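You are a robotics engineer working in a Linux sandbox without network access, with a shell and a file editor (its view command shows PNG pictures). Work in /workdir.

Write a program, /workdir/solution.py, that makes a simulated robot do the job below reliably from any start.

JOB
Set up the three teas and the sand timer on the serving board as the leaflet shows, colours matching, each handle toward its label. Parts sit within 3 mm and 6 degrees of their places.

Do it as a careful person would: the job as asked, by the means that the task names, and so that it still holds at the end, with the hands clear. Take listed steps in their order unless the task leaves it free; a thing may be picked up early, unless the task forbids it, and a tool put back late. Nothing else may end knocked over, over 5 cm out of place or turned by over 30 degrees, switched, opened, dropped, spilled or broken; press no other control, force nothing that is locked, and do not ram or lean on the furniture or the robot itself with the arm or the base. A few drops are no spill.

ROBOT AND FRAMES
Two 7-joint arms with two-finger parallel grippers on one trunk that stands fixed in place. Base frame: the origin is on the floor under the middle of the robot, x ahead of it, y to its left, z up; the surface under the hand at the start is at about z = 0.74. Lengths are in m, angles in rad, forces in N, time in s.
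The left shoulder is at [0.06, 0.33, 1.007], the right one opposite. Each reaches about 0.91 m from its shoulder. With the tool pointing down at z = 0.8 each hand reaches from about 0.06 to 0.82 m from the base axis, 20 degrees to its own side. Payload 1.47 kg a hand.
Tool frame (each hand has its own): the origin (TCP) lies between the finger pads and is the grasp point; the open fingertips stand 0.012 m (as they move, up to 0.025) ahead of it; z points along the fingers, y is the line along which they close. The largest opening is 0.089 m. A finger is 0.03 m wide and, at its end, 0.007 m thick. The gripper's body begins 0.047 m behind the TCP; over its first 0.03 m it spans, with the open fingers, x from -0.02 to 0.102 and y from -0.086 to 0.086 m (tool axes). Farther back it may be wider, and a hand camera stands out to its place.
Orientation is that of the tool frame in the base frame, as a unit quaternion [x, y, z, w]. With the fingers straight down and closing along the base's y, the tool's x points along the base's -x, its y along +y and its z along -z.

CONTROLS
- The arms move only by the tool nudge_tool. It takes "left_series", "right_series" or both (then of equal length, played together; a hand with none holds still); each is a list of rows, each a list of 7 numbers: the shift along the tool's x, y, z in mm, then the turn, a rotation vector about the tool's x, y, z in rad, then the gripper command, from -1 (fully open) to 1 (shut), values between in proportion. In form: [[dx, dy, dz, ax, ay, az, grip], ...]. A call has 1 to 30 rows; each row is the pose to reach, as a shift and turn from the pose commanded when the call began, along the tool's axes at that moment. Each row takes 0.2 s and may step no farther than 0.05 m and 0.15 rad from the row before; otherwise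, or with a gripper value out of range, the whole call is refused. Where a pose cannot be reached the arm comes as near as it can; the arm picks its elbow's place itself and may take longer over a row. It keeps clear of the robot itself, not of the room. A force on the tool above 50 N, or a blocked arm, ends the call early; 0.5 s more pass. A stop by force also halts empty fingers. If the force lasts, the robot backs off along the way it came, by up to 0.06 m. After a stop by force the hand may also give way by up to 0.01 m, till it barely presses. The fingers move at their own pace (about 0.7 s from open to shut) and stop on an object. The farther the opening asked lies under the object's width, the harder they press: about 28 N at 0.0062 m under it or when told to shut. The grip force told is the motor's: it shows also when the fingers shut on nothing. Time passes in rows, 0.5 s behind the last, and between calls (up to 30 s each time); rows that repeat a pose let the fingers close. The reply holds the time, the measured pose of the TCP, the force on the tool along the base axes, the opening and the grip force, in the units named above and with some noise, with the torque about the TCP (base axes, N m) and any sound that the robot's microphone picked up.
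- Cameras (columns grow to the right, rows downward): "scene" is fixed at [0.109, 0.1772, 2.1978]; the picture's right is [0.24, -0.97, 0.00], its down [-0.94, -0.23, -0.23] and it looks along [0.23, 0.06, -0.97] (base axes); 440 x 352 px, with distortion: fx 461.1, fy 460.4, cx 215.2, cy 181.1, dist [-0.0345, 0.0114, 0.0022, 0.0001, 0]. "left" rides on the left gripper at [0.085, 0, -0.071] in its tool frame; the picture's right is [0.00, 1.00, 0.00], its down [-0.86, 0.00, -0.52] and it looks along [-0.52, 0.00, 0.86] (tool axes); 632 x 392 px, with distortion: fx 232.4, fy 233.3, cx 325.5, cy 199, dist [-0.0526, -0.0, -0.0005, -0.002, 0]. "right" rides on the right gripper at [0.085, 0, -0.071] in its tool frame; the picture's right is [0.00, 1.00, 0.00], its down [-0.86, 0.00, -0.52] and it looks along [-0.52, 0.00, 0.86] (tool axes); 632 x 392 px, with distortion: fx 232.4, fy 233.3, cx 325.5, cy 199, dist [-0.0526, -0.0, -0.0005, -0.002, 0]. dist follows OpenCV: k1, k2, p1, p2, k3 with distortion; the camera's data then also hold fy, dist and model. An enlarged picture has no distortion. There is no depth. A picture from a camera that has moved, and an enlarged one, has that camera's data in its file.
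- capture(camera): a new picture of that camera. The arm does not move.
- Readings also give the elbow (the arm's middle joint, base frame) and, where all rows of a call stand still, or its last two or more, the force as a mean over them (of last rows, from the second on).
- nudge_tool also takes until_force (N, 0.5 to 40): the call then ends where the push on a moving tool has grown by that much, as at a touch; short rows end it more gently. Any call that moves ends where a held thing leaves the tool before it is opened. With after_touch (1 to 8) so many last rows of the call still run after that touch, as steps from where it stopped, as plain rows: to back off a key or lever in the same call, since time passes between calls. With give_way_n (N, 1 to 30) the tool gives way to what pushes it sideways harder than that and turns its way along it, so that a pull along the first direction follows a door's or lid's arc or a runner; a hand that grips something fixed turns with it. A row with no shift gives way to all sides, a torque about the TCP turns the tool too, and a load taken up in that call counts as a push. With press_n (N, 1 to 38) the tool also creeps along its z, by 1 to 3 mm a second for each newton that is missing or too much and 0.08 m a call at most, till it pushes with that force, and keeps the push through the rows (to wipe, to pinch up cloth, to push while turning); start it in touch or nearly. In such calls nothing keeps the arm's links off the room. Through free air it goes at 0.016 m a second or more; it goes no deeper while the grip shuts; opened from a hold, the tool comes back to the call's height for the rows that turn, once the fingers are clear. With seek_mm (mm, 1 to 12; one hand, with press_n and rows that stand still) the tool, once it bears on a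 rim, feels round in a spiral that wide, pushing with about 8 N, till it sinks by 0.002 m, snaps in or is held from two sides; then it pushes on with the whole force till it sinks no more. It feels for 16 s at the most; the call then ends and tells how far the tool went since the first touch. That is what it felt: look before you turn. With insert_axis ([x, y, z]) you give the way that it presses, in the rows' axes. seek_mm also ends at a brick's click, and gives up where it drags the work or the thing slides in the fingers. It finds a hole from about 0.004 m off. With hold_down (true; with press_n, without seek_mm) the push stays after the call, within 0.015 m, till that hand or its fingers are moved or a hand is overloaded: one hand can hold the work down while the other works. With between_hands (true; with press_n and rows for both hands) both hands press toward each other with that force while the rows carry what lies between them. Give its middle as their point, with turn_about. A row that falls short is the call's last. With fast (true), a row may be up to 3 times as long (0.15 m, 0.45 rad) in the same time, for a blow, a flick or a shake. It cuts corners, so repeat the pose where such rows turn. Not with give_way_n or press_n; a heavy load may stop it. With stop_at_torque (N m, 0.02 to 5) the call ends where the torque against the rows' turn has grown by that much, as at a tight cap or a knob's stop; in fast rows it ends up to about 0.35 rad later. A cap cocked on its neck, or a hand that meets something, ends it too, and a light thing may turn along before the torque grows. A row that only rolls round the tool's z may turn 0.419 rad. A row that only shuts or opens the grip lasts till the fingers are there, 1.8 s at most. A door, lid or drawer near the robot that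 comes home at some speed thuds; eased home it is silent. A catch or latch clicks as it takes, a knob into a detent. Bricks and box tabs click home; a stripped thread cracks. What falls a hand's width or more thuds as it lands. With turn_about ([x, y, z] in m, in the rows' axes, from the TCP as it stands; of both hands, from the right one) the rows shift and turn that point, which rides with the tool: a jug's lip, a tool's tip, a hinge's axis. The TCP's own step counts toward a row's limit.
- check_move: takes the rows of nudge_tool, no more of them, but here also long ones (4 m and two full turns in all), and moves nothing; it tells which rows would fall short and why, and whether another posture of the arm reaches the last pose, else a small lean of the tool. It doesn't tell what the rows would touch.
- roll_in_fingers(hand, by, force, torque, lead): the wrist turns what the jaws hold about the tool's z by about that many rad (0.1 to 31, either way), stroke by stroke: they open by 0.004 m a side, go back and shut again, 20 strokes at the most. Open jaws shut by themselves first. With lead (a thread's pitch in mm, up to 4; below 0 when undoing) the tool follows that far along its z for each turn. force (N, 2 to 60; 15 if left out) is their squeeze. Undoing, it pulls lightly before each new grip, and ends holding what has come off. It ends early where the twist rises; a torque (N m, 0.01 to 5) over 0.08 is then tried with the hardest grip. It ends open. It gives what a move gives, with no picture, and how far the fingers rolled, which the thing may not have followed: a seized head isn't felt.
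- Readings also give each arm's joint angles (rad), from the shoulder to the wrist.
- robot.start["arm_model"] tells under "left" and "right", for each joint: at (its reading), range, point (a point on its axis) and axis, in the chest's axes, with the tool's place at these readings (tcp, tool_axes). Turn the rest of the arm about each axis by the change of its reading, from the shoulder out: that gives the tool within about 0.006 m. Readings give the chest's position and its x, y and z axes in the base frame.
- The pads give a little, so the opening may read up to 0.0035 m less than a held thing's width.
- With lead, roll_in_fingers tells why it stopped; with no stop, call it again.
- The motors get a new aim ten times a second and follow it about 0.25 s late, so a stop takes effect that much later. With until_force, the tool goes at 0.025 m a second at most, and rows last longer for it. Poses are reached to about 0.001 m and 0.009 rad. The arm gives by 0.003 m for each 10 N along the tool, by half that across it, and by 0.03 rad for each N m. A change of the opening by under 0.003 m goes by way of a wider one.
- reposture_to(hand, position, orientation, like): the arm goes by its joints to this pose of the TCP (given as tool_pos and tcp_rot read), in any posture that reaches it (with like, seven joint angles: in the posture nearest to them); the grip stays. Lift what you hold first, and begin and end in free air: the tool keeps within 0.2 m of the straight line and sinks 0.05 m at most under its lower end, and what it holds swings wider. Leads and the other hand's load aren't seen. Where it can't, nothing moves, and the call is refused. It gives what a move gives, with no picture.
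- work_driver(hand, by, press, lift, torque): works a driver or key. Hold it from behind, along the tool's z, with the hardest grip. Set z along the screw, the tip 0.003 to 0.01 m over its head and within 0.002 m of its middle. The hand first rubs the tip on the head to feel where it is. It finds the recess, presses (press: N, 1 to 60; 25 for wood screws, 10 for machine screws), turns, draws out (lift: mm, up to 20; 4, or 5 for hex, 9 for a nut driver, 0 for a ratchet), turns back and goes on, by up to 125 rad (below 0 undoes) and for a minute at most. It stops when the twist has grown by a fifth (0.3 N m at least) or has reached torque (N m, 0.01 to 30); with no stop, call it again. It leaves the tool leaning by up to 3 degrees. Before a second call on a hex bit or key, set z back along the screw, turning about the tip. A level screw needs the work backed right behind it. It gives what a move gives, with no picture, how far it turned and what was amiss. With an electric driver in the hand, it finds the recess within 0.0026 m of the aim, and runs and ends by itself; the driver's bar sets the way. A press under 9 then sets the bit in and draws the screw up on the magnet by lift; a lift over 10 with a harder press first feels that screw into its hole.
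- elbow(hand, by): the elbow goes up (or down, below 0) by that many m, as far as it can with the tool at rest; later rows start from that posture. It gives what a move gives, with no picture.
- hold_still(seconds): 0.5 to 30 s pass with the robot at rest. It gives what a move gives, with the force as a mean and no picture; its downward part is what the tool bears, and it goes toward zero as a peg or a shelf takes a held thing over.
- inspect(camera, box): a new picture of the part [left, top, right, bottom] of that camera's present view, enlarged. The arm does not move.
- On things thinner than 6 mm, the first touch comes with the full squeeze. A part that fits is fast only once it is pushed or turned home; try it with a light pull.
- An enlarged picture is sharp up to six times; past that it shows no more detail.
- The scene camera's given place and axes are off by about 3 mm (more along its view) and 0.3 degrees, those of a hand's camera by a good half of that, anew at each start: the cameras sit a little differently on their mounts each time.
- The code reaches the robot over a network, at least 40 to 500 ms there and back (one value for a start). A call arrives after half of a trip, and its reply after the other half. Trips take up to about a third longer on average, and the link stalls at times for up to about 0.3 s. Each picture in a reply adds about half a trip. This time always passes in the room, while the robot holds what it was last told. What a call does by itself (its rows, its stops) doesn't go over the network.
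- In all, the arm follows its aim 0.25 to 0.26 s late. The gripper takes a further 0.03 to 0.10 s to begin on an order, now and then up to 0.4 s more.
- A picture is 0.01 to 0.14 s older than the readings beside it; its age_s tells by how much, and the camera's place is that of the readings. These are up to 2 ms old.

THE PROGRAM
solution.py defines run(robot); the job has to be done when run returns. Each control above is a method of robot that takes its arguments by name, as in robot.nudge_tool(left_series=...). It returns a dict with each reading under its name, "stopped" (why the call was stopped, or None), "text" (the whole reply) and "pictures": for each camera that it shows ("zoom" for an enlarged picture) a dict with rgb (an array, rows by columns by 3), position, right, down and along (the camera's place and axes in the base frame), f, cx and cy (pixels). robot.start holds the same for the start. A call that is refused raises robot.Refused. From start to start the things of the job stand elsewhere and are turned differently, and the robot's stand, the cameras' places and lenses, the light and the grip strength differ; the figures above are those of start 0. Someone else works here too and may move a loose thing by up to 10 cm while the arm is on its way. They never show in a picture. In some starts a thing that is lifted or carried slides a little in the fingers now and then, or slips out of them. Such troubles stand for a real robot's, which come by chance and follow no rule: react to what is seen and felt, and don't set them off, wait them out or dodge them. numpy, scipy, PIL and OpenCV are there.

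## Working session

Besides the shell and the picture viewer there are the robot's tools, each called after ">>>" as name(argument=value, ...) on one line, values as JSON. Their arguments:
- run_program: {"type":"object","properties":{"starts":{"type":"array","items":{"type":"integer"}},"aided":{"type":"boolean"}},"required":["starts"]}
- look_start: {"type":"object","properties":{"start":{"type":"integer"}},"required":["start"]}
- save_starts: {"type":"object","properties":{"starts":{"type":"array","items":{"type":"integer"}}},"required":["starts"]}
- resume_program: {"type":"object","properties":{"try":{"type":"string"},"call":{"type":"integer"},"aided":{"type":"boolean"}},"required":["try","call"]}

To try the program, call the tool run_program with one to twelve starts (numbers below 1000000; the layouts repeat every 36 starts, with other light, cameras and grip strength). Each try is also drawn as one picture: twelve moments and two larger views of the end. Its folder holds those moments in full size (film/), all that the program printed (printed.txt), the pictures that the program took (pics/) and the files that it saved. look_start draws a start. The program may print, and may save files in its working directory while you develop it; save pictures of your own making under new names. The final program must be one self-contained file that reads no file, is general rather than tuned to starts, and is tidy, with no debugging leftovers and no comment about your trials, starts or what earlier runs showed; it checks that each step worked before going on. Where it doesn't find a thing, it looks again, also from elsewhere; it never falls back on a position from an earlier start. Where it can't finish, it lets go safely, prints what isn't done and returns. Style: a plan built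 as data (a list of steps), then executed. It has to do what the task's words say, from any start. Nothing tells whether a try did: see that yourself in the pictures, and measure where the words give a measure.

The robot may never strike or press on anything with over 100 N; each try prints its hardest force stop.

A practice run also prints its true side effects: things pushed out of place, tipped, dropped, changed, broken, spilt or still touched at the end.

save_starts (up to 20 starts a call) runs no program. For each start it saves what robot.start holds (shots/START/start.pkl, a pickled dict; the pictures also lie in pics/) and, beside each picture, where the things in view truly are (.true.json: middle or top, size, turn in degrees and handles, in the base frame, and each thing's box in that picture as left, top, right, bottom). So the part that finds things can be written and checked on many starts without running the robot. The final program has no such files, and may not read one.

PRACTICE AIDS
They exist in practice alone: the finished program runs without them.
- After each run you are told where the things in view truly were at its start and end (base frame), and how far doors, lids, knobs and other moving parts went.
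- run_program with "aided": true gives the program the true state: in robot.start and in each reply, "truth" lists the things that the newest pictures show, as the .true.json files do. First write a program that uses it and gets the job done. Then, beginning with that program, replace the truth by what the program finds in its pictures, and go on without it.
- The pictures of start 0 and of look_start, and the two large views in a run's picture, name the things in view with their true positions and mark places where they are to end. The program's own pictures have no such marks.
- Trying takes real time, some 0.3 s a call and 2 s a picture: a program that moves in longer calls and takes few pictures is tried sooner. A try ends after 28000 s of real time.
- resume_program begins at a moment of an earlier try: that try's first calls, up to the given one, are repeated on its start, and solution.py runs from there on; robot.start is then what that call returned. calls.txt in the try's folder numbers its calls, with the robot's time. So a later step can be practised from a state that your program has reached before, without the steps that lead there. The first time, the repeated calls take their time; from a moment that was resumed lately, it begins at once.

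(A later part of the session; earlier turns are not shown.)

```bash
cd /workdir; cat src/00*.py src/10*.py
```

```text
"""Sets up three teas and a sand timer on the serving board, in the leaflet's order.

The hand cameras find every thing by fitting its outline to the edges in their pictures. Each step
of the plan takes one part, measures how it hangs in the fingers, sets it on its seat by touch and
looks whether it sits right. Lengths are in metres, except in the tables marked as millimetres.
"""
import functools
import itertools
from collections import Counter
from dataclasses import dataclass

import cv2
import numpy as np
from scipy.interpolate import CubicSpline
from scipy.ndimage import maximum_filter
from scipy.optimize import least_squares, linear_sum_assignment
from scipy.spatial.transform import Rotation

MM = 1e-3
DEG = np.pi / 180
EX, EY, EZ = np.eye(3)
TABLE_Z = 0.74


# ---------------------------------------------------------------- frames

def frame(position=(0, 0, 0), turn=(0, 0, 0)):
    """A 4 x 4 pose from a position and a rotation vector."""
    pose = np.eye(4)
    pose[:3, :3] = Rotation.from_rotvec(turn).as_matrix()
    pose[:3, 3] = position
    return pose


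def upright(position, yaw=0.0):
    return frame(position, EZ * yaw)


def apply(pose, points):
    return np.asarray(points) @ pose[:3, :3].T + pose[:3, 3]


def inverse(pose):
    return np.linalg.inv(pose)


def shifted(pose, shift):
    return frame(shift) @ pose


def displaced(pose, twist, pivot):
    """The pose shifted by twist[:3] and turned by twist[3:] about a pivot."""
    return frame(pivot + twist[:3], twist[3:]) @ shifted(pose, -pivot)


def turn_of(pose):
    return Rotation.from_matrix(pose[:3, :3]).as_rotvec()


def yaw_of(pose):
    return np.arctan2(pose[1, 0] - pose[0, 1], pose[0, 0] + pose[1, 1])


def lean_of(pose):
    return np.arccos(np.clip(pose[2, 2], -1, 1))


def wrap(angle):
    return (angle + np.pi) % (2 * np.pi) - np.pi


def norm(vectors):
    return np.linalg.norm(vectors, axis=-1)


def unit(vectors):
    return vectors / np.maximum(norm(vectors), 1e-12)[..., None]


def slide(direction, extent):
    """A freedom of a fit: a shift of up to that extent along a direction."""
    return np.r_[direction, 0, 0, 0] * extent


def swivel(axis, extent):
    """A freedom of a fit: a turn of up to that angle about an axis."""
    return np.r_[0, 0, 0, axis] * extent


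def on_plane(extent):
    return [slide(EX, extent), slide(EY, extent)]


# ---------------------------------------------------------------- shapes

def circle(radius, height, count=48, centre=(0, 0)):
    """Points on a level circle and their tangents, as rows of six numbers."""
    angle = np.arange(count) * 2 * np.pi / count
    cos, sin, zero = np.cos(angle), np.sin(angle), np.zeros(count)
    return np.c_[centre[0] + radius * cos, centre[1] + radius * sin, height + zero, -sin, cos, zero]


def polyline(corners, spacing):
    """Points along straight pieces and their tangents, as rows of six numbers."""
    rows = []
    for start, end in itertools.pairwise(np.asarray(corners, float)):
        count = max(1, round(norm(end - start) / spacing))
        share = (np.arange(count)[:, None] + 0.5) / count
        rows.append(np.c_[start + share * (end - start), np.tile(unit(end - start), (count, 1))])
    return np.vstack(rows)


class RoundShape:
    """A turned part with its foot at the origin; all arguments are (radius, height) in mm.

    hull is its profile, rims are the circles that show as edges, bands those that show only from
    near, flanks the cones whose silhouette shows, and handle is the middle line of a tube on the side of -y.
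    """
    TUBE = 2.9 * MM

    def __init__(self, hull, rims, bands=(), flanks=(), handle=()):
        self.hull = np.array(hull) * MM
        self.radius, self.height = self.hull.max(axis=0)
        self.rims = np.vstack([circle(r * MM, z * MM, 48 if r > 10 else 20) for r, z in rims])
        self.bands = [circle(r * MM, z * MM) for r, z in bands]
        self.flanks = np.array(flanks) * MM
        profile = polyline([(0, 0, 0), *[(r, 0, z) for r, z in self.hull], (0, 0, self.height)], 1.4 * MM)
        self.skin = np.vstack([circle(r, z, int(r / (0.22 * MM)) + 1)[:, :3] for r, _, z in profile[:, :3]])
        if handle:
            curve = CubicSpline(np.linspace(0, 1, len(handle)), [(0, -r * MM, z * MM) for r, z in handle])
            self.handle = polyline(curve(np.linspace(0, 1, 61)), 1)
            tube = [self.handle[:, :3] + np.array(side) * self.TUBE for side in itertools.product((-1, 0, 1), repeat=3)]
            self.skin = np.vstack([self.skin, *tube])

    def edges(self, eye):
        rows = [self.rims, *self.bands] if norm(eye) < 0.26 else [self.rims]
        for (r0, z0), (r1, z1) in self.flanks:
            cos = (r0 + (r1 - r0) / (z1 - z0) * (eye[2] - z0)) / max(norm(eye[:2]), 1e-6)
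            if abs(cos) < 0.95:
                for angle in np.arctan2(eye[1], eye[0]) + np.array([-1, 1]) * np.arccos(cos):
                    out = np.array([np.cos(angle), np.sin(angle), 0])
                    rows.append(polyline([out * r0 + EZ * z0, out * r1 + EZ * z1], 4 * MM))
        return np.vstack(rows)

    def handle_edges(self, eye):
        middle, tangents = self.handle[:, :3], self.handle[:, 3:]
        across = unit(np.cross(tangents, eye - middle))
        rows = np.vstack([np.c_[middle + side * self.TUBE * across, tangents] for side in (-1, 1)])
        apart = norm(np.cross(unit(rows[:, :3] - eye)[:, None], middle - eye)).min(axis=1)
        return rows[apart > 0.93 * self.TUBE]

    def hides(self, points, eye):
        """Which points (in the part's frame) the part covers from that eye."""
        ray = unit(eye - points)
        nearest = ((EZ * self.height / 2 - points) * ray).sum(axis=1)
        along = np.maximum(nearest - 0.06, 0)[:, None] + np.arange(1, 120, 1.5) * MM
        probe = points[:, None] + ray[:, None] * along[..., None]
        wall = np.interp(probe[..., 2], self.hull[:, 1], self.hull[:, 0], left=0)
        return ((norm(probe[..., :2]) < wall - 0.5 * MM) & (probe[..., 2] < self.height - 1.5 * MM)).any(axis=1)


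class FlatShape:
    """A thing whose edges are the same from every side; skin holds points all over its upper face."""
    height = 0.0

    def __init__(self, skin, *rows):
        self.skin, self.rows = skin, np.vstack(rows)

    def edges(self, eye):
        return self.rows

    def hides(self, points, eye):
        return np.zeros(len(points), bool)


def grid(low, high, spacing):
    """Points that fill a box, no farther apart than the spacing."""
    counts = np.ceil(np.subtract(high, low) / spacing).astype(int) + 1
    steps = [np.linspace(*limits) for limits in zip(low, high, counts)]
    return np.stack(np.meshgrid(*steps, indexing="ij"), axis=-1).reshape(-1, len(steps))


def rectangle(half_x, half_y, height):
    return [(i * half_x, j * half_y, height) for i, j in ((-1, -1), (1, -1), (1, 1), (-1, 1), (-1, -1))]


BOARD_HALF = np.array([180, 70]) * MM
BOARD_FLOOR, BOARD_TOP = 12 * MM, 20 * MM
TEA_RINGS = np.array([(-125, 16), (-30, 16), (65, 16)]) * MM
TIMER_RING = np.array([143, 16]) * MM
LABEL_Y = -52 * MM
LEAFLET_HALF, LEAFLET_DEPTH, LEAFLET_HEIGHT = 210 * MM, 151 * MM, 267 * MM


def on_leaflet(x, up):
    """A point on the leaflet's face, which leans back from the origin; up runs from 0 to 1."""
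    return x, up * LEAFLET_DEPTH, np.interp(up, [0, 1], [3 * MM, LEAFLET_HEIGHT])


SHAPES = {
    "holder": RoundShape(
        hull=[(30, 0), (30, 3), (23, 9), (23, 12), (29, 16), (29, 62), (29.8, 64)],
        rims=[(29.8, 62.4), (28.6, 62.4), (30, 1)], flanks=[((29, 18), (29, 60))],
        bands=[(28.85, 56.2), (29.05, 55), (28.9, 23.85), (29.1, 22.6), (28.85, 16.45)],
        handle=[(29.8, 53.2), (41.4, 59.3), (47.5, 59.6), (55.7, 53.8), (56.4, 43.3), (54.3, 34.9), (42.7, 25.7),
                (29.7, 25.5)]),
    "glass": RoundShape(
        hull=[(24, 0), (25, 2), (29, 98)],
        rims=[(29.1, 98.3), (26.6, 98.3), (25.1, 2.4)], flanks=[((25.3, 8), (28.6, 90))]),
    "strainer": RoundShape(
        hull=[(20.5, 0), (25, 46), (30, 46.5), (30, 48.5), (26, 48.6), (26, 59)],
        rims=[(25.95, 58.4), (22.15, 58.4), (29.75, 47.5), (20.45, 1.6)], flanks=[((20.8, 3), (25, 44))]),
    "lid": RoundShape(
        hull=[(21, 0), (21, 6.9), (27, 7), (27, 10.4), (7, 13), (7, 27)],
        rims=[(26.75, 10.4), (26.75, 7.6), (6.9, 26.8)], flanks=[((7, 15), (7, 25))]),
    "timer": RoundShape(
        hull=[(16, 0), (16, 6), (11, 6.1), (11, 69.9), (16, 70), (16, 76)],
        rims=[(15.9, 75.55), (15.9, 70.25), (15.9, 6.1), (15.9, 1)]),
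    "board": FlatShape(
        grid((*-BOARD_HALF, BOARD_TOP), (*BOARD_HALF, BOARD_TOP), 1.4 * MM),
        polyline(rectangle(*BOARD_HALF, BOARD_TOP), 8 * MM),
        *[circle(r * MM, z * MM, centre=ring) for ring in TEA_RINGS for r, z in ((34.6, 18.1), (31, 16.6))],
        *[circle(r * MM, z * MM, 32, TIMER_RING) for r, z in ((20.4, 20.2), (16.8, 18.7))]),
    "leaflet": FlatShape(
        np.column_stack(on_leaflet(*grid((-LEAFLET_HALF, 0), (LEAFLET_HALF, 1.3), (1.4 * MM, 0.009)).T)),
        *[polyline([on_leaflet(-LEAFLET_HALF, up), on_leaflet(LEAFLET_HALF, up)], 16 * MM) for up in (0, 0.46, 0.9, 1)],
        *[polyline([on_leaflet(x * MM, 0), on_leaflet(x * MM, 0.9)], 12 * MM) for x in (-210, -100, 0, 100, 210)]),
}


@dataclass(eq=False)
class Thing:
    kind: str
    pose: np.ndarray
    colour: str | None = None

    @property
    def shape(self):
        return SHAPES[self.kind]

    @property
    def foot(self):
        return self.pose[:3, 3]

    @property
    def top(self):
        return apply(self.pose, EZ * self.shape.height)

    def at(self, pose):
        return Thing(self.kind, pose, self.colour)

    def hides(self, points, eye):
        local = inverse(self.pose)
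        return self.shape.hides(apply(local, points), apply(local, eye))

    def __str__(self):
        return f"{self.colour} {self.kind}" if self.colour else self.kind


# ---------------------------------------------------------------- the hand

MAX_OPENING = 0.089
CAMERA_AT = np.array([0.085, 0.0, -0.071])
CAMERA_ON_HAND = frame(CAMERA_AT, -31.14 * DEG * EY) @ frame(turn=90 * DEG * EZ)


def fingertip(opening):
    """How far the fingertips stand ahead of the TCP."""
    return np.interp(opening, [0, 0.015, 0.04, 0.06, 0.075, 0.089], [25, 24.6, 23.3, 20.5, 17, 12]) * MM


def hand_boxes(opening):
    """The hand as boxes (low corner, high corner) in the tool frame; the finger plates come first."""
    half, tip = opening / 2 / MM, fingertip(opening) / MM
    elbow = min(half + 51, 86)
    finger = [((-16, half, tip - 41), (16, half + 9, tip)),
              ((-9, half + 9, tip - 41), (9, half + 15, tip - 8)),
              ((-16, half + 2, tip - 56), (16, half + 21, tip - 41)),
              ((-16, half - 8, tip - 72), (16, half + 14, tip - 56)),
              ((-8, half + 14, tip - 68), (8, half + 38, tip - 53)),
              ((-8, 45, tip - 100), (8, elbow, tip - 67))]
    boxes = [box for low, high in finger
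             for box in ((low, high), ((low[0], -high[1], low[2]), (high[0], -low[1], high[2])))]
    boxes += [((-21, -53, -55), (23, 53, -47)), ((-21, -53, -150), (35, 53, -55)), ((-50, -18, -115), (-21, 18, -72)),
              ((35, -8, -125), (75, 8, -85)), ((68, -16, -104), (112, 16, -60))]
    return np.array(boxes) * MMcat: 'src/00*.py': No such file or directory
```

```bash
cd /workdir; cat src/20*.py
```

```text
# ---------------------------------------------------------------- pictures

def contrast_field(rgb):
    """The structure tensor (xx, xy, yy) of a colour picture, relative to its local brightness."""
    red, green, blue = cv2.split(cv2.GaussianBlur(rgb, (0, 0), 0.7))
    grey = (red + green + blue) / 3
    layers = cv2.merge([grey, 1.2 * (red - green), (red + green) / 2 - blue])
    light = 8 * (cv2.GaussianBlur(grey, (0, 0), 6) + 25)[..., None]
    dx, dy = cv2.Sobel(layers, -1, 1, 0) / light, cv2.Sobel(layers, -1, 0, 1) / light
    return cv2.merge([(dx * dx).sum(axis=2), (dx * dy).sum(axis=2), (dy * dy).sum(axis=2)])


def direction_field(tensor, noise):
    """Edge directions as doubled angles, with a length from 0 (no edge) to 1 (a clear edge)."""
    xx, xy, yy = cv2.split(tensor)
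    return cv2.merge([xx - yy, 2 * xy]) / (xx + yy + np.float32(noise ** 2))[..., None]


def sample(image, pixels, method=cv2.INTER_LINEAR):
    """The picture's values at pixels of shape (rows, columns, 2)."""
    return cv2.remap(image, pixels.astype(np.float32), None, method)


def given_pose(picture):
    axes = np.column_stack([picture[name] for name in ("right", "down", "along")])
    return frame(picture["position"], Rotation.from_matrix(axes).as_rotvec())


class Camera:
    """The errors of a hand camera's given poses: bias is fixed in the base frame, mount rides with the hand."""

    def __init__(self):
        self.on_hand, self.bias, self.mount = CAMERA_ON_HAND, np.eye(4), np.eye(4)
        self.rows, self.gaps = [np.eye(3, 6, 3)], [np.zeros((3, 2))]

    def compare(self, given, hand):
        """Learns the bias, and the given pose on the hand, from the tool's pose at the time of a picture."""
        expected = hand @ CAMERA_ON_HAND
        self.rows.append(np.c_[np.eye(3), hand[:3, :3]])
        self.gaps.append(np.c_[(given - expected)[:3, 3], turn_of(given @ inverse(expected))])
        bias, offset = np.split(np.linalg.lstsq(np.vstack(self.rows), np.vstack(self.gaps), rcond=None)[0], 2)
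        self.bias, self.on_hand = frame(*bias.T), displaced(CAMERA_ON_HAND, offset.T.ravel(), CAMERA_AT)

    def unbiased(self, given):
        pose = np.eye(4)
        pose[:3, :3], pose[:3, 3] = self.bias[:3, :3].T @ given[:3, :3], (given - self.bias)[:3, 3]
        return pose


class View:
    """A hand camera's picture, taken with the fingers at some opening."""

    def __init__(self, picture, camera, opening):
        self.given, self.camera, self.opening = given_pose(picture), camera, opening
        self.focus = np.array([picture["f"], picture.get("fy", picture["f"])])
        self.centre = np.array([picture["cx"], picture["cy"]])
        self.distortion = picture.get("dist", (0, 0, 0, 0, 0))
        self.rgb = picture["rgb"].astype(np.float32)
        self.size = np.array(self.rgb.shape[1::-1])
        self.tensor = contrast_field(self.rgb)
        strength = np.sqrt(self.tensor[..., 0] + self.tensor[..., 2])
        self.noise = max(3 * float(np.percentile(strength, 35)), 0.012)
        self.blurred = {}

    def directions(self, blur):
        blur = round(blur, 1)
        if blur not in self.blurred:
            self.blurred[blur] = cv2.GaussianBlur(direction_field(self.tensor, self.noise), (0, 0), blur)
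        return self.blurred[blur]

    @property
    def pose(self):
        return self.camera.unbiased(self.given) @ self.camera.mount

    @property
    def hand(self):
        return self.camera.unbiased(self.given) @ inverse(self.camera.on_hand)

    @property
    def eye(self):
        return self.pose[:3, 3]

    def project(self, points):
        local = apply(inverse(self.pose), points)
        x, y = np.moveaxis(np.clip(local[..., :2] / np.maximum(local[..., 2:], 1e-3), -2, 2), -1, 0)
        k1, k2, p1, p2, k3 = self.distortion
        if k1:
            r2 = np.minimum(x * x + y * y, 4)
            radial = 1 + r2 * (k1 + r2 * (k2 + r2 * k3))
            x, y = (x * radial + 2 * p1 * x * y + p2 * (r2 + 2 * x * x),
                    y * radial + 2 * p2 * x * y + p1 * (r2 + 2 * y * y))
        return np.stack([x, y], axis=-1) * self.focus + self.centre

    def frames(self, pixels, margin=3):
        return ((pixels > margin) & (pixels < self.size - 1 - margin)).all(axis=-1)

    def behind_hand(self, points):
        """Which points the fingers or the palm cover."""
        local = inverse(self.hand)
        eye, boxes = apply(local, self.eye), hand_boxes(self.opening)[:-2]
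        ray = (apply(local, points) - eye)[:, None] + 1e-9
        low, high = (boxes[:, 0] - MM - eye) / ray, (boxes[:, 1] + MM - eye) / ray
        enter, leave = np.minimum(low, high).max(axis=2), np.maximum(low, high).min(axis=2)
        return ((enter < leave) & (enter < 1) & (leave > 0)).any(axis=1)

    def shows(self, points, things=()):
        """Which points lie in the picture, covered neither by the hand nor by one of the things."""
        seen = self.frames(self.project(points))
        seen[seen] = ~self.behind_hand(points[seen])
        rays = unit(points - self.eye)
        for thing in things:
            middle = (thing.foot + thing.top) / 2 - self.eye
            near = seen & (norm(np.cross(rays, middle)) < 0.06)
            if near.any():
                seen[near] = ~thing.hides(points[near], self.eye)
        return seen

    def colours(self, points, things=()):
        points = points[self.shows(points, things)]
        return sample(self.rgb, self.project(points)[None])[0] if len(points) else np.zeros((0, 3))

    def rectified(self, corner, cell, shape, height):
        """The picture laid on a level plane (rows along x, columns along y), and where it is valid."""
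        rows, columns = np.indices(shape, dtype=np.float32)
        points = np.dstack([corner[0] + cell * rows, corner[1] + cell * columns, np.full(shape, height)])
        pixels = self.project(points)
        valid = self.frames(pixels)
        coarse = self.behind_hand(points[::4, ::4].reshape(-1, 3)).reshape(points[::4, ::4].shape[:2])
        valid &= ~np.kron(maximum_filter(coarse, 3), np.ones((4, 4), bool))[:shape[0], :shape[1]]
        return cv2.remap(self.rgb, pixels.astype(np.float32), None, cv2.INTER_LINEAR,
                         borderMode=cv2.BORDER_REPLICATE), valid


class Outline:
    """The edges that a thing should show in a view, and how they move when the thing does."""

    def __init__(self, view, thing, others=(), parts=("body",)):
        eye, shape = apply(inverse(thing.pose), view.eye), thing.shape
        rows = np.vstack([shape.edges(eye) if part == "body" else shape.handle_edges(eye) for part in parts])
        rows = rows[~shape.hides(rows[:, :3], eye)]
        points, tangents = apply(thing.pose, rows[:, :3]), rows[:, 3:] @ thing.pose[:3, :3].T
        seen = view.shows(points, others)
        self.view, self.points, self.share = view, points[seen], seen.mean() if len(seen) else 0.0
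        self.pixels = view.project(self.points)
        along = unit(view.project(self.points + 1e-4 * tangents[seen]) - self.pixels)
        self.normals = along[:, ::-1] * (-1, 1)
        self.doubled = np.c_[self.normals[:, 0] ** 2 - self.normals[:, 1] ** 2, 2 * self.normals.prod(axis=1)]

    def __len__(self):
        return len(self.points)

    def flow(self, twists, pivot):
        """Pixel shifts, of shape (twists, points, 2), that the twists give."""
        speed = twists[:, None, :3] + np.cross(twists[:, None, 3:], self.points - pivot)
        return (self.view.project(self.points + 0.01 * speed) - self.pixels) / 0.01

    def slopes(self, twists, pivot):
        """Pixel shifts along the normals, of shape (points, twists), that the twists give."""
        return (self.flow(twists, pivot) * self.normals).sum(axis=2).T

    def support(self, shifts=0.0, blur=0.6):
        """How clearly each point, moved by the shifts, lies on an edge of its own direction."""
        pixels = (self.pixels + shifts).reshape(-1, len(self), 2)
        return (sample(self.view.directions(blur), pixels) * self.doubled).sum(axis=2)

    def offsets(self, reach):
        """The distance in pixels along each normal to the nearest clear edge, NaN where there is none."""
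        steps = np.arange(-reach, reach + 0.05, 0.1)
        pixels = self.pixels[:, None] + self.normals[:, None] * steps[:, None]
        xx, xy, yy = np.moveaxis(sample(self.view.tensor, pixels, cv2.INTER_CUBIC), -1, 0)
        nx, ny = self.normals.T[..., None]
        across = xx * nx * nx + 2 * xy * nx * ny + yy * ny * ny
        peak = (across == maximum_filter(across, (1, 7))) & (across > 0.75 * (xx + yy))
        peak &= across > (0.7 * self.view.noise) ** 2
        peak[:, [0, -1]] = False
        best = np.argmax(peak * np.abs(across) ** 0.25 * np.exp(-(steps / reach) ** 2), axis=1)
        return np.where(peak.any(axis=1), steps[best], np.nan)


def outlines(views, thing, others=(), parts=("body",)):
    found = [Outline(view, thing, others, parts) for view in views]
    return [outline for outline in found if len(outline) >= 10]


def match(views, thing, others=(), parts=("body",)):
    """How well the pictures show the thing at its pose, from 0 to 1."""
    found = outlines(views, thing, others, parts)
    return sum(o.support().sum() for o in found) / (sum(map(len, found)) + 15)


def solve_robustly(rows, offsets, taken):
    """The step that brings model edges onto seen edges, with little weight on strays.

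    A spring pulls each freedom back against what was taken of it; it decides where the edges tell little.
    """
    rows, offsets = rows[np.isfinite(offsets)], offsets[np.isfinite(offsets)]
    step, spring = np.zeros(len(taken)), 15 * np.eye(len(taken))
    for scale in (2.0, 1.0, 0.6, 0.5, 0.5):
        weighted = rows.T / (1 + ((offsets - rows @ step) / scale) ** 2)
        step = np.linalg.solve(weighted @ rows + spring, weighted @ offsets - spring @ taken)
    return step


def search(views, thing, freedoms, others=()):
    """The thing moved, within its freedoms, to about where the pictures support it best."""
    twists, scale = np.array(freedoms), 1.0
    trials = np.random.default_rng(0).uniform(-1, 1, (min(25 * 3 ** len(twists), 1500), len(twists)))
    trials[0] = 0
    while found := outlines(views, thing, others):
        flows = [outline.flow(twists * scale, thing.top) for outline in found]
        spreads = [np.sqrt((flow ** 2).sum(axis=2).mean(axis=1).max()) for flow in flows]
        score = sum(outline.support(np.tensordot(trials, flow, 1), max(0.6, spread / 9)).sum(axis=1)
                    for outline, flow, spread in zip(found, flows, spreads))
        best = trials[np.argmax(score * (1 - 0.03 * norm(trials) ** 2))]
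        thing = thing.at(displaced(thing.pose, best @ twists * scale, thing.top))
        if max(spreads) < 2.5:
            break
        scale *= 0.3 if len(twists) < 3 else 0.5
    return thing


def refine(views, thing, freedoms, others=(), parts=("body",), reaches=(2.5, 1.5, 1.2)):
    """The thing moved, within its freedoms, exactly onto the edges nearby."""
    twists, taken = np.array(freedoms), np.zeros(len(freedoms))
    for reach in reaches:
        found = outlines(views, thing, others, parts)
        if not found:
            break
        rows = np.vstack([o.slopes(twists, thing.top) for o in found])
        offsets = np.concatenate([o.offsets(reach) for o in found])
        step = solve_robustly(rows, offsets, taken)
        taken += step
        thing = thing.at(displaced(thing.pose, step @ twists, thing.top))
    return thing


def fit(views, thing, freedoms, others=()):
    """The thing fitted to the pictures, and how well they show it there."""
    thing = refine(views, search(views, thing, freedoms, others), freedoms, others)
    return thing, match(views, thing, others)


def fit_handle(views, thing, others=(), span=np.pi):
    """The holder turned about its axis, by up to span, to where its handle shows, and how well."""
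    def turned(angle):
        return thing.at(thing.pose @ upright((0, 0, 0), angle))

    handle = ("handle",)
    angles = np.linspace(-span, span, 2 * min(round(span / (0.5 * DEG)), 90) + 1)
    best = turned(max(angles, key=lambda angle: match(views, turned(angle), others, handle)))
    best = refine(views, best, [swivel(thing.pose[:3, 2], 3 * DEG)], others, handle)
    return best, match(views, best, others, handle)


def fit_load(view, load):
    """A held part fitted to a picture; it may have slid along the pads, or turned between them."""
    closing = view.hand[:3, 1]

    def freedoms(along, sinking, pitching):
        return [slide(unit(np.cross(closing, EZ)), along), slide(closing, MM), slide(EZ, sinking),
                swivel(closing, pitching)]

    slight = freedoms(2 * MM, MM, DEG)
    near, far = [refine([view], search([view], load, searched), slight, reaches=(4, 3, 2, 1.5, 1.2))
                 for searched in (slight[:2], freedoms(8 * MM, 8 * MM, 8 * DEG))]
    load = far if match([view], far) > match([view], near) + 0.12 else near
    return load, match([view], load)
```

```bash
cd /workdir; cat src/30*.py src/40*.py
```

```text
# ---------------------------------------------------------------- finding things

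TABLE_AREA = np.array([(0.18, -0.66), (1.12, 0.92)])
COLOURS = ("black", "green", "pink")
LANDMARKS = {"holder": [(29.1, 64)], "glass": [(29, 98), (26.6, 98)], "strainer": [(25.8, 59), (22, 59)],
             "lid": [(27, 10), (7, 26)], "timer": [(16, 76)]}
COLOURED_RIM = {"strainer": (24, 59), "lid": (19, 11.5)}
LEAST_MATCH = 0.4


class Chart:
    """The edges of several views laid on level planes over an area, to search for circles and lines."""
    CELL = 2 * MM

    def __init__(self, views, area):
        self.views, self.corner = views, area[0]
        self.shape = tuple(((area[1] - area[0]) / self.CELL).astype(int))
        self.planes = {}

    def plane(self, height):
        if height not in self.planes:
            total, count = np.zeros((*self.shape, 2), np.float32), np.zeros(self.shape, np.float32)
            for view in self.views:
                rgb, valid = view.rectified(self.corner, self.CELL, self.shape, TABLE_Z + height)
                total += direction_field(contrast_field(rgb), view.noise) * valid[..., None]
                count += valid
            self.planes[height] = total / (count + 0.2)[..., None]
        return self.planes[height]

    def votes(self, rows):
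        """For each cell, how well the edges (all at one height) show when they are centred on it."""
        half = int(np.abs(rows[:, :2]).max() / self.CELL) + 3
        kernel = np.zeros((2 * half + 1, 2 * half + 1, 2), np.float32)
        cells = np.round(rows[:, :2] / self.CELL).astype(int) + half
        tx, ty = rows[:, 3], rows[:, 4]
        np.add.at(kernel, tuple(cells.T), np.c_[tx * tx - ty * ty, -2 * tx * ty] / len(rows))
        field = self.plane(rows[0, 2])
        return sum(cv2.filter2D(field[..., i], -1, kernel[..., i], borderType=cv2.BORDER_CONSTANT) for i in (0, 1))

    def circle_votes(self, circles):
        return np.mean([self.votes(circle(r * MM, z * MM, 200)) for r, z in circles], axis=0)

    def peaks(self, votes, count, apart=15 * MM):
        """The table points with the most votes, each with its votes."""
        cells = np.argwhere((votes == maximum_filter(votes, int(2 * apart / self.CELL))) & (votes > 0.1))
        cells = cells[np.argsort(-votes[tuple(cells.T)])[:count]]
        return [(np.r_[self.corner + cell * self.CELL, TABLE_Z], votes[tuple(cell)]) for cell in cells]

    def value(self, votes, points):
        return sample(votes, ((points[..., :2] - self.corner) / self.CELL)[..., ::-1])


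def best_views(views, thing, count=3):
    """The views that show most of the thing, from nearest."""
    def worth(view):
        return view.shows(apply(thing.pose, thing.shape.edges(EZ)[::4, :3])).mean() / norm(view.eye - thing.top)

    return sorted(views, key=worth)[-count:]


def find_board(chart):
    """The board, from its row of rings."""
    big, small = chart.circle_votes([(31, 18), (35, 18)]), chart.circle_votes([(16.8, 18), (20.8, 18)])
    rings = np.c_[np.vstack([TEA_RINGS, TIMER_RING]), np.zeros(4)]
    guesses = []
    for point, _ in chart.peaks(big, 5):
        for ring in rings[:3]:
            poses = [upright(point, yaw) @ frame(-ring) for yaw in np.arange(0, 360, 0.5) * DEG]
            places = np.array([apply(pose, rings) for pose in poses])
            votes = chart.value(big, places[:, :3]).sum(axis=1) + chart.value(small, places[:, 3:])[:, 0]
            guesses.append((votes.max(), Thing("board", poses[np.argmax(votes)])))
    guesses = [board for _, board in sorted(guesses, key=lambda guess: -guess[0])[:4]]
    return best_fit(chart.views, guesses, on_plane(5 * MM) + [swivel(EZ, 2 * DEG)])


def find_leaflet(chart):
    """The leaflet, from the line on which it stands and from the printed frames above that line."""
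    lines = []
    for yaw in np.arange(-120, -60, 1.0) * DEG:
        along = upright((0, 0, 0), yaw)[:3, 0] * LEAFLET_HALF
        votes = chart.votes(polyline([-along, along], MM))
        lines += [(score, upright(point, yaw)) for point, score in chart.peaks(votes, 30, apart=5 * MM)]
    distinct = []
    for _, pose in sorted(lines, key=lambda pair: -pair[0]):
        if len(distinct) < 80 and all(norm(apply(other, pose[:3, 3]) / (0.05, 0.006, 1)) > 1 for other in distinct):
            distinct.append(inverse(pose))
    guesses = []
    for pose in map(inverse, distinct):
        shifts = np.arange(-50, 51, 1.5) * MM
        found = outlines(chart.views, Thing("leaflet", pose))
        support = sum(o.support(shifts[:, None, None] * o.flow(slide(pose[:3, 0], 1)[None], EZ), 1.5).sum(axis=1)
                      for o in found)
        guess = Thing("leaflet", pose @ frame(EX * shifts[np.argmax(support)]))
        guesses.append((np.max(support) / (sum(map(len, found)) + 100), guess))
    guesses = [leaflet for _, leaflet in sorted(guesses, key=lambda pair: -pair[0])[:4]]
    return best_fit(chart.views, guesses, on_plane(10 * MM) + [swivel(EZ, 2 * DEG)])


def best_fit(views, guesses, freedoms):
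    fits = [fit(best_views(views, guess, 4), guess, freedoms) for guess in guesses]
    thing, score = max(fits, key=lambda pair: pair[1], default=(None, 0))
    return thing if score > LEAST_MATCH else None


def table_colour(views):
    return np.median(np.vstack([view.rgb[::6, ::6].reshape(-1, 3) for view in views]), axis=0)


def colour_name(rgb, table):
    """Which tea colour some pixels have, under the light that the table's colour tells."""
    if len(rgb) < 5:
        return None
    red, green, blue = np.median(rgb, axis=0) / table
    if red > 1.35 * green and red > 0.35:
        return "pink"
    if green > 1.35 * red and green > 0.15:
        return "green"
    return "black" if green < 0.65 else None


def part_colour(views, part):
    radius, height = COLOURED_RIM[part.kind]
    points = apply(part.pose, circle(radius * MM, height * MM)[:, :3])
    return colour_name(np.vstack([view.colours(points) for view in views]), table_colour(views))


def label_colours(views, board):
    """The colour of the label in front of each tea ring: the greenest, the reddest and the one between."""
    patch = np.array([(side * x, y, 0) for side in (-1, 1) for x in range(24, 30) for y in range(-5, 6)]) * MM
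    redness = []
    for x, _ in TEA_RINGS:
        points = apply(board.pose, patch + (x, LABEL_Y, BOARD_FLOOR))
        red, green, _ = np.median(np.vstack([view.colours(points) for view in views]), axis=0)
        redness.append(red / green)
    return [("green", "black", "pink")[rank] for rank in np.argsort(np.argsort(redness))]


def find_parts(chart, wanted, known):
    """Standing parts for as many of the wanted (kind, colour) pairs as show clear of the known things."""
    wanted, candidates = list(wanted), []
    for kind in dict.fromkeys(kind for kind, _ in wanted):
        for point, _ in chart.peaks(chart.circle_votes(LANDMARKS[kind]), 14):
            guess = Thing(kind, upright(point))
            if not any(overlap(guess, thing) for thing in known):
                views = best_views(chart.views, guess)
                part, score = fit(views, guess, on_plane(4 * MM), known)
                part.colour = part_colour(views, part) if kind in COLOURED_RIM else None
                candidates.append((score, part))
    found = []
    for score, part in sorted(candidates, key=lambda pair: -pair[0]):
        if score > LEAST_MATCH and (part.kind, part.colour) in wanted \
                and not any(overlap(part, other) for other in found):
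            wanted.remove((part.kind, part.colour))
            found.append(fit_handle(best_views(chart.views, part, 2), part)[0] if part.kind == "holder" else part)
    return found


def sighting(view, part, things):
    """The pixel at which a picture shows the middle of a part's top; None unless it shows the part clearly."""
    others = [thing for thing in things if thing is not part]
    if Outline(view, part, others).share > 0.75:
        seen, score = fit([view], part, on_plane(6 * MM), others)
        if score > 0.55:
            return view.project(seen.top)
    return None


def calibrate(cameras, views, parts, things):
    """Corrects the cameras' mounts and the parts' places so that all sightings of the parts agree."""
    spreads = np.r_[([2 * MM] * 3 + [0.2 * DEG] * 3) * len(cameras), [5 * MM] * 2 * len(parts)]
    starts = [part.pose for part in parts]
    sightings = [(view, part, pixel) for view in views for part in parts
                 if (pixel := sighting(view, part, things)) is not None]

    def misfit(errors):
        mount_errors, shifts = np.split(errors * spreads, [6 * len(cameras)])
        for camera, error in zip(cameras, mount_errors.reshape(-1, 6)):
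            camera.mount = frame(error[:3], error[3:])
        for part, start, shift in zip(parts, starts, shifts.reshape(-1, 2)):
            part.pose = shifted(start, (*shift, 0))
        return np.concatenate([errors / 2] + [
            (view.project(part.top) - pixel) / (0.3 + 0.1 * MM * view.focus / norm(view.eye - part.top))
            for view, part, pixel in sightings])

    misfit(least_squares(misfit, np.zeros(len(spreads)), loss="soft_l1").x)


def overlap(part, thing):
    """Whether a part standing on the table would be inside another thing."""
    x, y, _ = apply(inverse(thing.pose), part.foot)
    if thing.kind == "board":
        return abs(x) < BOARD_HALF[0] and abs(y) < BOARD_HALF[1]
    if thing.kind == "leaflet":
        return abs(x) < LEAFLET_HALF and 0 < y < 2 * LEAFLET_DEPTH
    return norm((part.foot - thing.foot)[:2]) < 0.8 * (part.shape.radius + thing.shape.radius)


# ---------------------------------------------------------------- planning grasps and routes

SHOULDERS = {"left": np.array([0.06, 0.33, 1.007]), "right": np.array([0.06, -0.33, 1.007])}
UPPER_ARM, FOREARM, FOREARM_SKEW = 0.2977, 0.3512, 12.75 * DEG
WRIST_BACK, WRIST_ASIDE, WRIST_NEAREST, WRIST_REACH = 0.247, 0.076, 0.21, 0.634
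MOST_TWIST, LEAST_BEND = 150 * DEG, 22 * DEG
CRUISE_Z = TABLE_Z + 0.115
ROUTE_MARGIN = 16 * MM
LAST_RESORT = 10.0
CLOSENESS_COSTS = {2 * MM: np.inf, 4 * MM: LAST_RESORT, 8 * MM: 1.0, ROUTE_MARGIN: 0.3}
TILTS = np.array([0, 5, 10, 15, 20, 25, 30, 35, 40, 45, 50, 55, -5, -10, -15, -20]) * DEG
AZIMUTHS = np.arange(0, 360, 10) * DEG
RELAY_COST = 1.5


@dataclass(frozen=True)
class Grip:
    """Where a kind of part is held: its width there, and the band of heights that the pads may cover."""
    width: float
    low: float
    high: float
    tilt_cost: float

    @property
    def approach(self):
        return self.width + 16 * MM

    @property
    def release(self):
        return self.width + 10 * MM


GRIPS = {"holder": Grip(58 * MM, 30 * MM, 62 * MM, 2.0), "glass": Grip(57.5 * MM, 68 * MM, 98 * MM, 2.0),
         "strainer": Grip(52 * MM, 50 * MM, 59 * MM, 4.0), "lid": Grip(14 * MM, 14 * MM, 27 * MM, 4.0),
         "timer": Grip(32 * MM, 54 * MM, 76 * MM, 3.0)}


def attitude(azimuth, tilt):
    """The tool pointing down with its camera toward the azimuth, the fingers leaning that way by the tilt."""
    return frame(turn=EZ * azimuth) @ frame(turn=EX * np.pi) @ frame(turn=EY * tilt)


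def azimuth_of(hand):
    return np.arctan2(hand[..., 0, 1], -hand[..., 1, 1])


def tilt_of(hand):
    return np.arctan2(hand[..., 2, 0], -hand[..., 2, 2])


@functools.cache
def grasp_in_part(kind, tilt):
    """The tool's pose in a part's frame that puts the part's axis through the middle of the pads' cover."""
    grip, turned = GRIPS[kind], attitude(0, tilt)
    tip = fingertip(grip.width)
    pad = apply(turned, grid((-15 * MM, 0, tip - 36 * MM), (15 * MM, 0, tip), 0.5 * MM))
    rise = grip.low - pad[:, 2].min()
    return shifted(turned, (-pad[pad[:, 2] + rise < grip.high, 0].mean(), 0, rise))


@functools.cache
def hand_skin(*openings):
    """Points all over the hand, at these openings, and over the wrist behind it."""
    boxes = np.unique(np.vstack([hand_boxes(opening) for opening in openings]), axis=0)
    faces = [points[np.isclose(points[:, None], box).any(axis=(1, 2))]
             for box in boxes for points in [grid(*box, 9 * MM if box[0, 2] > -0.06 else 14 * MM)]]
    return np.vstack(faces + [circle(0.052, -back, 16)[:, :3] for back in np.arange(0.16, 0.31, 0.025)])


def wrist_of(hands, side):
    flange = hands[..., :3, 3] - WRIST_BACK * hands[..., :3, 2]
    inward = np.cross(np.cross(hands[..., :3, 2], SHOULDERS[side] - flange), hands[..., :3, 2])
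    return flange + WRIST_ASIDE * unit(inward)


def stretch_of(hands, side):
    return norm(wrist_of(hands, side) - SHOULDERS[side])


def bend_of(hands, side):
    """The angle between the forearm and the tool with the elbow up; near zero the wrist would flip over."""
    span = wrist_of(hands, side) - SHOULDERS[side]
    stretch = norm(span)
    at_wrist = np.arccos(np.clip((FOREARM ** 2 + stretch ** 2 - UPPER_ARM ** 2) / (2 * FOREARM * stretch), -1, 1))
    pitch = (np.arcsin(span[..., 2] / stretch) - at_wrist - FOREARM_SKEW)[..., None]
    forearm = unit(span * (1, 1, 0)) * np.cos(pitch) + EZ * np.sin(pitch)
    return np.arccos((forearm * hands[..., :3, 2]).sum(axis=-1))


def strain_of(hands, side):
    """What tool poses cost for lying near, or a little beyond, the limits that the arm is kept within."""
    stretch, twist = stretch_of(hands, side), np.abs(polar(hands, side)[3])
    excess = np.max([(stretch - WRIST_REACH) / (8 * MM), (WRIST_NEAREST - stretch) / (15 * MM),
                     (LEAST_BEND - bend_of(hands, side)) / (7 * DEG), (twist - MOST_TWIST) / (12 * DEG)], axis=0)
    ease = 0.03 * twist ** 2 + 15 * (stretch - 0.61).clip(0)
    return np.where(excess < 1, ease + LAST_RESORT * (excess > 0.1), np.inf)


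def polar(hands, side):
    """The tool's distance and bearing from the shoulder, its height, its twist from that bearing and its tilt."""
    x, y, _ = np.moveaxis(hands[..., :3, 3] - SHOULDERS[side], -1, 0)
    bearing = np.arctan2(y, x)
    return np.array([np.hypot(x, y), bearing, hands[..., 2, 3], wrap(azimuth_of(hands) - bearing), tilt_of(hands)])


def from_polar(side, distance, bearing, height, twist, tilt):
    """The tool's pose for such figures, drawn in toward the shoulder where it would be out of reach."""
    outward = np.array([np.cos(bearing), np.sin(bearing), 0])
    hand = shifted(attitude(bearing + twist, tilt), SHOULDERS[side] * (1, 1, 0) + distance * outward + height * EZ)
    for _ in range(3):
        hand = shifted(hand, -outward * max(stretch_of(hand, side) - WRIST_REACH, 0))
    return hand


def body_points(hands, side, skin):
    """The skin carried by each tool pose, and the underside of the forearm."""
    wrists = wrist_of(hands, side)
    back = unit(SHOULDERS[side] - wrists)
    axes = np.stack([back, unit(np.cross(EZ, back)), np.broadcast_to(EZ, back.shape)], axis=1)
    along, across = grid((-0.05, -0.05), (0.3, 0.05), 0.02).T
    forearm = np.c_[along, across, -np.sqrt(0.055 ** 2 - across ** 2)] @ axes + wrists[:, None]
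    carried = skin @ hands[:, :3, :3].swapaxes(1, 2) + hands[:, None, :3, 3]
    return np.concatenate([carried, forearm], axis=1, dtype=np.float32)


class Terrain:
    """The height of the things over each cell of the table."""
    CELL = 2 * MM
    CORNER, SHAPE = (0.1, -0.75), (530, 880)

    def __init__(self, things):
        self.heights, self.widened = np.zeros(self.SHAPE, np.float32), {}
        for thing in things:
            points = apply(thing.pose, thing.shape.skin)
            np.maximum.at(self.heights, self.cells(points), points[:, 2].astype(np.float32))

    def cells(self, points):
        return tuple(((points[..., i] - self.CORNER[i]) / self.CELL).astype(int).clip(0, self.SHAPE[i] - 1)
                     for i in (0, 1))

    def intrusion(self, points, margin):
        """How far each set of points has to rise to keep that margin from all things, and clear of the table."""
        if margin not in self.widened:
            disc = cv2.getStructuringElement(cv2.MORPH_ELLIPSE, (2 * round(margin / self.CELL) + 1,) * 2)
            self.widened[margin] = np.maximum(cv2.dilate(self.heights, disc) + margin, TABLE_Z + 5 * MM)
        return (self.widened[margin][self.cells(points)] - points[..., 2]).max(axis=-1)

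    def room(self, points):
        """The distance from points on the table to the nearest thing."""
        free = (self.heights == 0).astype(np.uint8)
        return cv2.distanceTransform(free, cv2.DIST_L2, 5)[self.cells(points)] * self.CELL


def hover_rise(hands, side, skin, terrain):
    """How far tool poses have to rise before they may move sideways."""
    points = body_points(hands, side, skin)
    return np.maximum(terrain.intrusion(points, ROUTE_MARGIN), CRUISE_Z - points[..., 2].min(axis=1)).clip(0)


def stance_costs(hands, side, part, things):
    """What it costs to hold a part, where it stands or is to stand, from each of the tool poses."""
    grip = GRIPS[part.kind]
    terrain = Terrain([thing for thing in things if not shares_axis(thing, part)])
    costs = strain_of(hands, side)
    usable = np.flatnonzero(np.isfinite(costs))
    if len(usable):
        points = body_points(hands[usable], side, hand_skin(grip.width, grip.approach))
        intrusions = {margin: terrain.intrusion(points, margin) for margin in CLOSENESS_COSTS}
        lowest = apply(part.pose, part.shape.skin[::40])
        rise = max(Terrain(things).intrusion(lowest, ROUTE_MARGIN) + 10 * MM, CRUISE_Z - lowest[:, 2].min())
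        raised = hands[usable].copy()
        raised[:, 2, 3] += np.maximum(intrusions[ROUTE_MARGIN], rise)
        costs[usable] = np.maximum(costs[usable], strain_of(raised, side))
        for margin, cost in CLOSENESS_COSTS.items():
            costs[usable[intrusions[margin] > 0]] += cost
    return costs


def shares_axis(thing, part):
    return thing.kind in GRIPS and norm((thing.foot - part.foot)[:2]) < 15 * MM


def grasp_table(side, part, things):
    """The grasps of a standing part by tilt and azimuth, as tool poses in its frame, and their costs."""
    turns = np.array([upright((0, 0, 0), azimuth) for azimuth in AZIMUTHS])
    grasps = np.array([turns @ grasp_in_part(part.kind, tilt) for tilt in TILTS])
    costs = stance_costs(part.pose @ grasps.reshape(-1, 4, 4), side, part, things).reshape(grasps.shape[:2])
    if part.kind == "holder":
        beside_handle = np.abs(np.cos(AZIMUTHS))
        costs += np.where(beside_handle < 0.65, 0.6 * beside_handle ** 2, np.inf)
    return grasps, costs + GRIPS[part.kind].tilt_cost / 2 * TILTS[:, None] ** 2


@dataclass
class Transfer:
    """One arm takes a part with a grasp (a tool pose in the part's frame) and sets it down at a goal."""
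    cost: float
    side: str
    part: Thing
    grasp: np.ndarray
    goal: Thing


def plan_transfer(side, part, goal, things):
    """The cheapest way for one arm to bring a part to the goal; a holder keeps to the goal's yaw."""
    others = [thing for thing in things if thing is not part]
    grasps, taking = grasp_table(side, part, others)
    if np.isfinite(taking).any():
        setting = grasp_table(side, goal, others)[1]
        taking = taking + (setting if part.kind == "holder" else setting.min(axis=1, keepdims=True))
    best = np.unravel_index(np.argmin(taking), taking.shape)
    return Transfer(taking[best], side, part, grasps[best], goal)


def cheapest(transfers):
    return min(transfers, key=lambda transfer: transfer.cost)


def free_spots(things, table, near, count=4):
    """Roomy places on the known part of the table (a convex outline) that lie close to all the given points."""
    spots = np.array([(*spot, TABLE_Z) for spot in grid(*TABLE_AREA, 0.015)
                      if cv2.pointPolygonTest(table, tuple(spot), False) > 0])
    room = Terrain(things).room(spots)
    far = np.max([norm((spots - point)[:, :2]) for point in near], axis=0)
    worth = np.where(room > 0.045, np.minimum(room, 0.085) - (far - 0.62).clip(0) - 0.02 * far, -np.inf)
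    chosen = []
    while len(chosen) < count and np.isfinite(worth.max()):
        chosen.append(spots[np.argmax(worth)])
        worth[norm(spots - chosen[-1]) < 0.05] = -np.inf
    return chosen


def plan_relay(part, goal, things, table):
    """The cheapest way to bring a part to a free spot from which it can go on to the goal."""
    others = [thing for thing in things if thing is not part]
    best = Transfer(np.inf, "left", part, np.eye(4), goal)
    ends = [min(SHOULDERS.values(), key=lambda shoulder: norm(shoulder - end.foot)) for end in (part, goal)]
    for spot in free_spots(others, table, ends + [SHOULDERS["left"]]):
        for yaw in np.arange(0, 360, 45) * DEG if part.kind == "holder" else [0.0]:
            stop = part.at(upright(spot, yaw))
            if Terrain(others).intrusion(apply(stop.pose, stop.shape.skin[::7]) + EZ * 6 * MM, 10 * MM) > 0:
                continue
            first = cheapest(plan_transfer(side, part, stop, things) for side in SHOULDERS)
            if first.cost + RELAY_COST < best.cost:
                first.cost += RELAY_COST + cheapest(plan_transfer(side, stop, goal, others) for side in SHOULDERS).cost
                best = cheapest([best, first])
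    return best


def plan_route(side, start, goal, skin, terrain):
    """Tool poses that lead from one hovering pose to another, rising over what lies between; None if none do."""
    ends = np.array([polar(start, side), polar(goal, side)])
    shares = np.linspace(0, 1, 41)
    for lift in np.arange(0, 0.3, 0.015):
        raised = ends + (0, 0, lift, 0, 0)
        corners = np.vstack([ends[0], raised, ends[1]])
        figures = np.transpose([np.interp(shares, (0, 0.1, 0.9, 1), column) for column in corners.T])
        route = np.array([from_polar(side, *row) for row in figures])
        across = route[4:-4]
        if bend_of(across, side).min() > 0.6 * LEAST_BEND and \
                terrain.intrusion(body_points(across, side, skin), ROUTE_MARGIN - 2 * MM).max() <= 0:
            return [*route[1:-1], goal]
    return None
```

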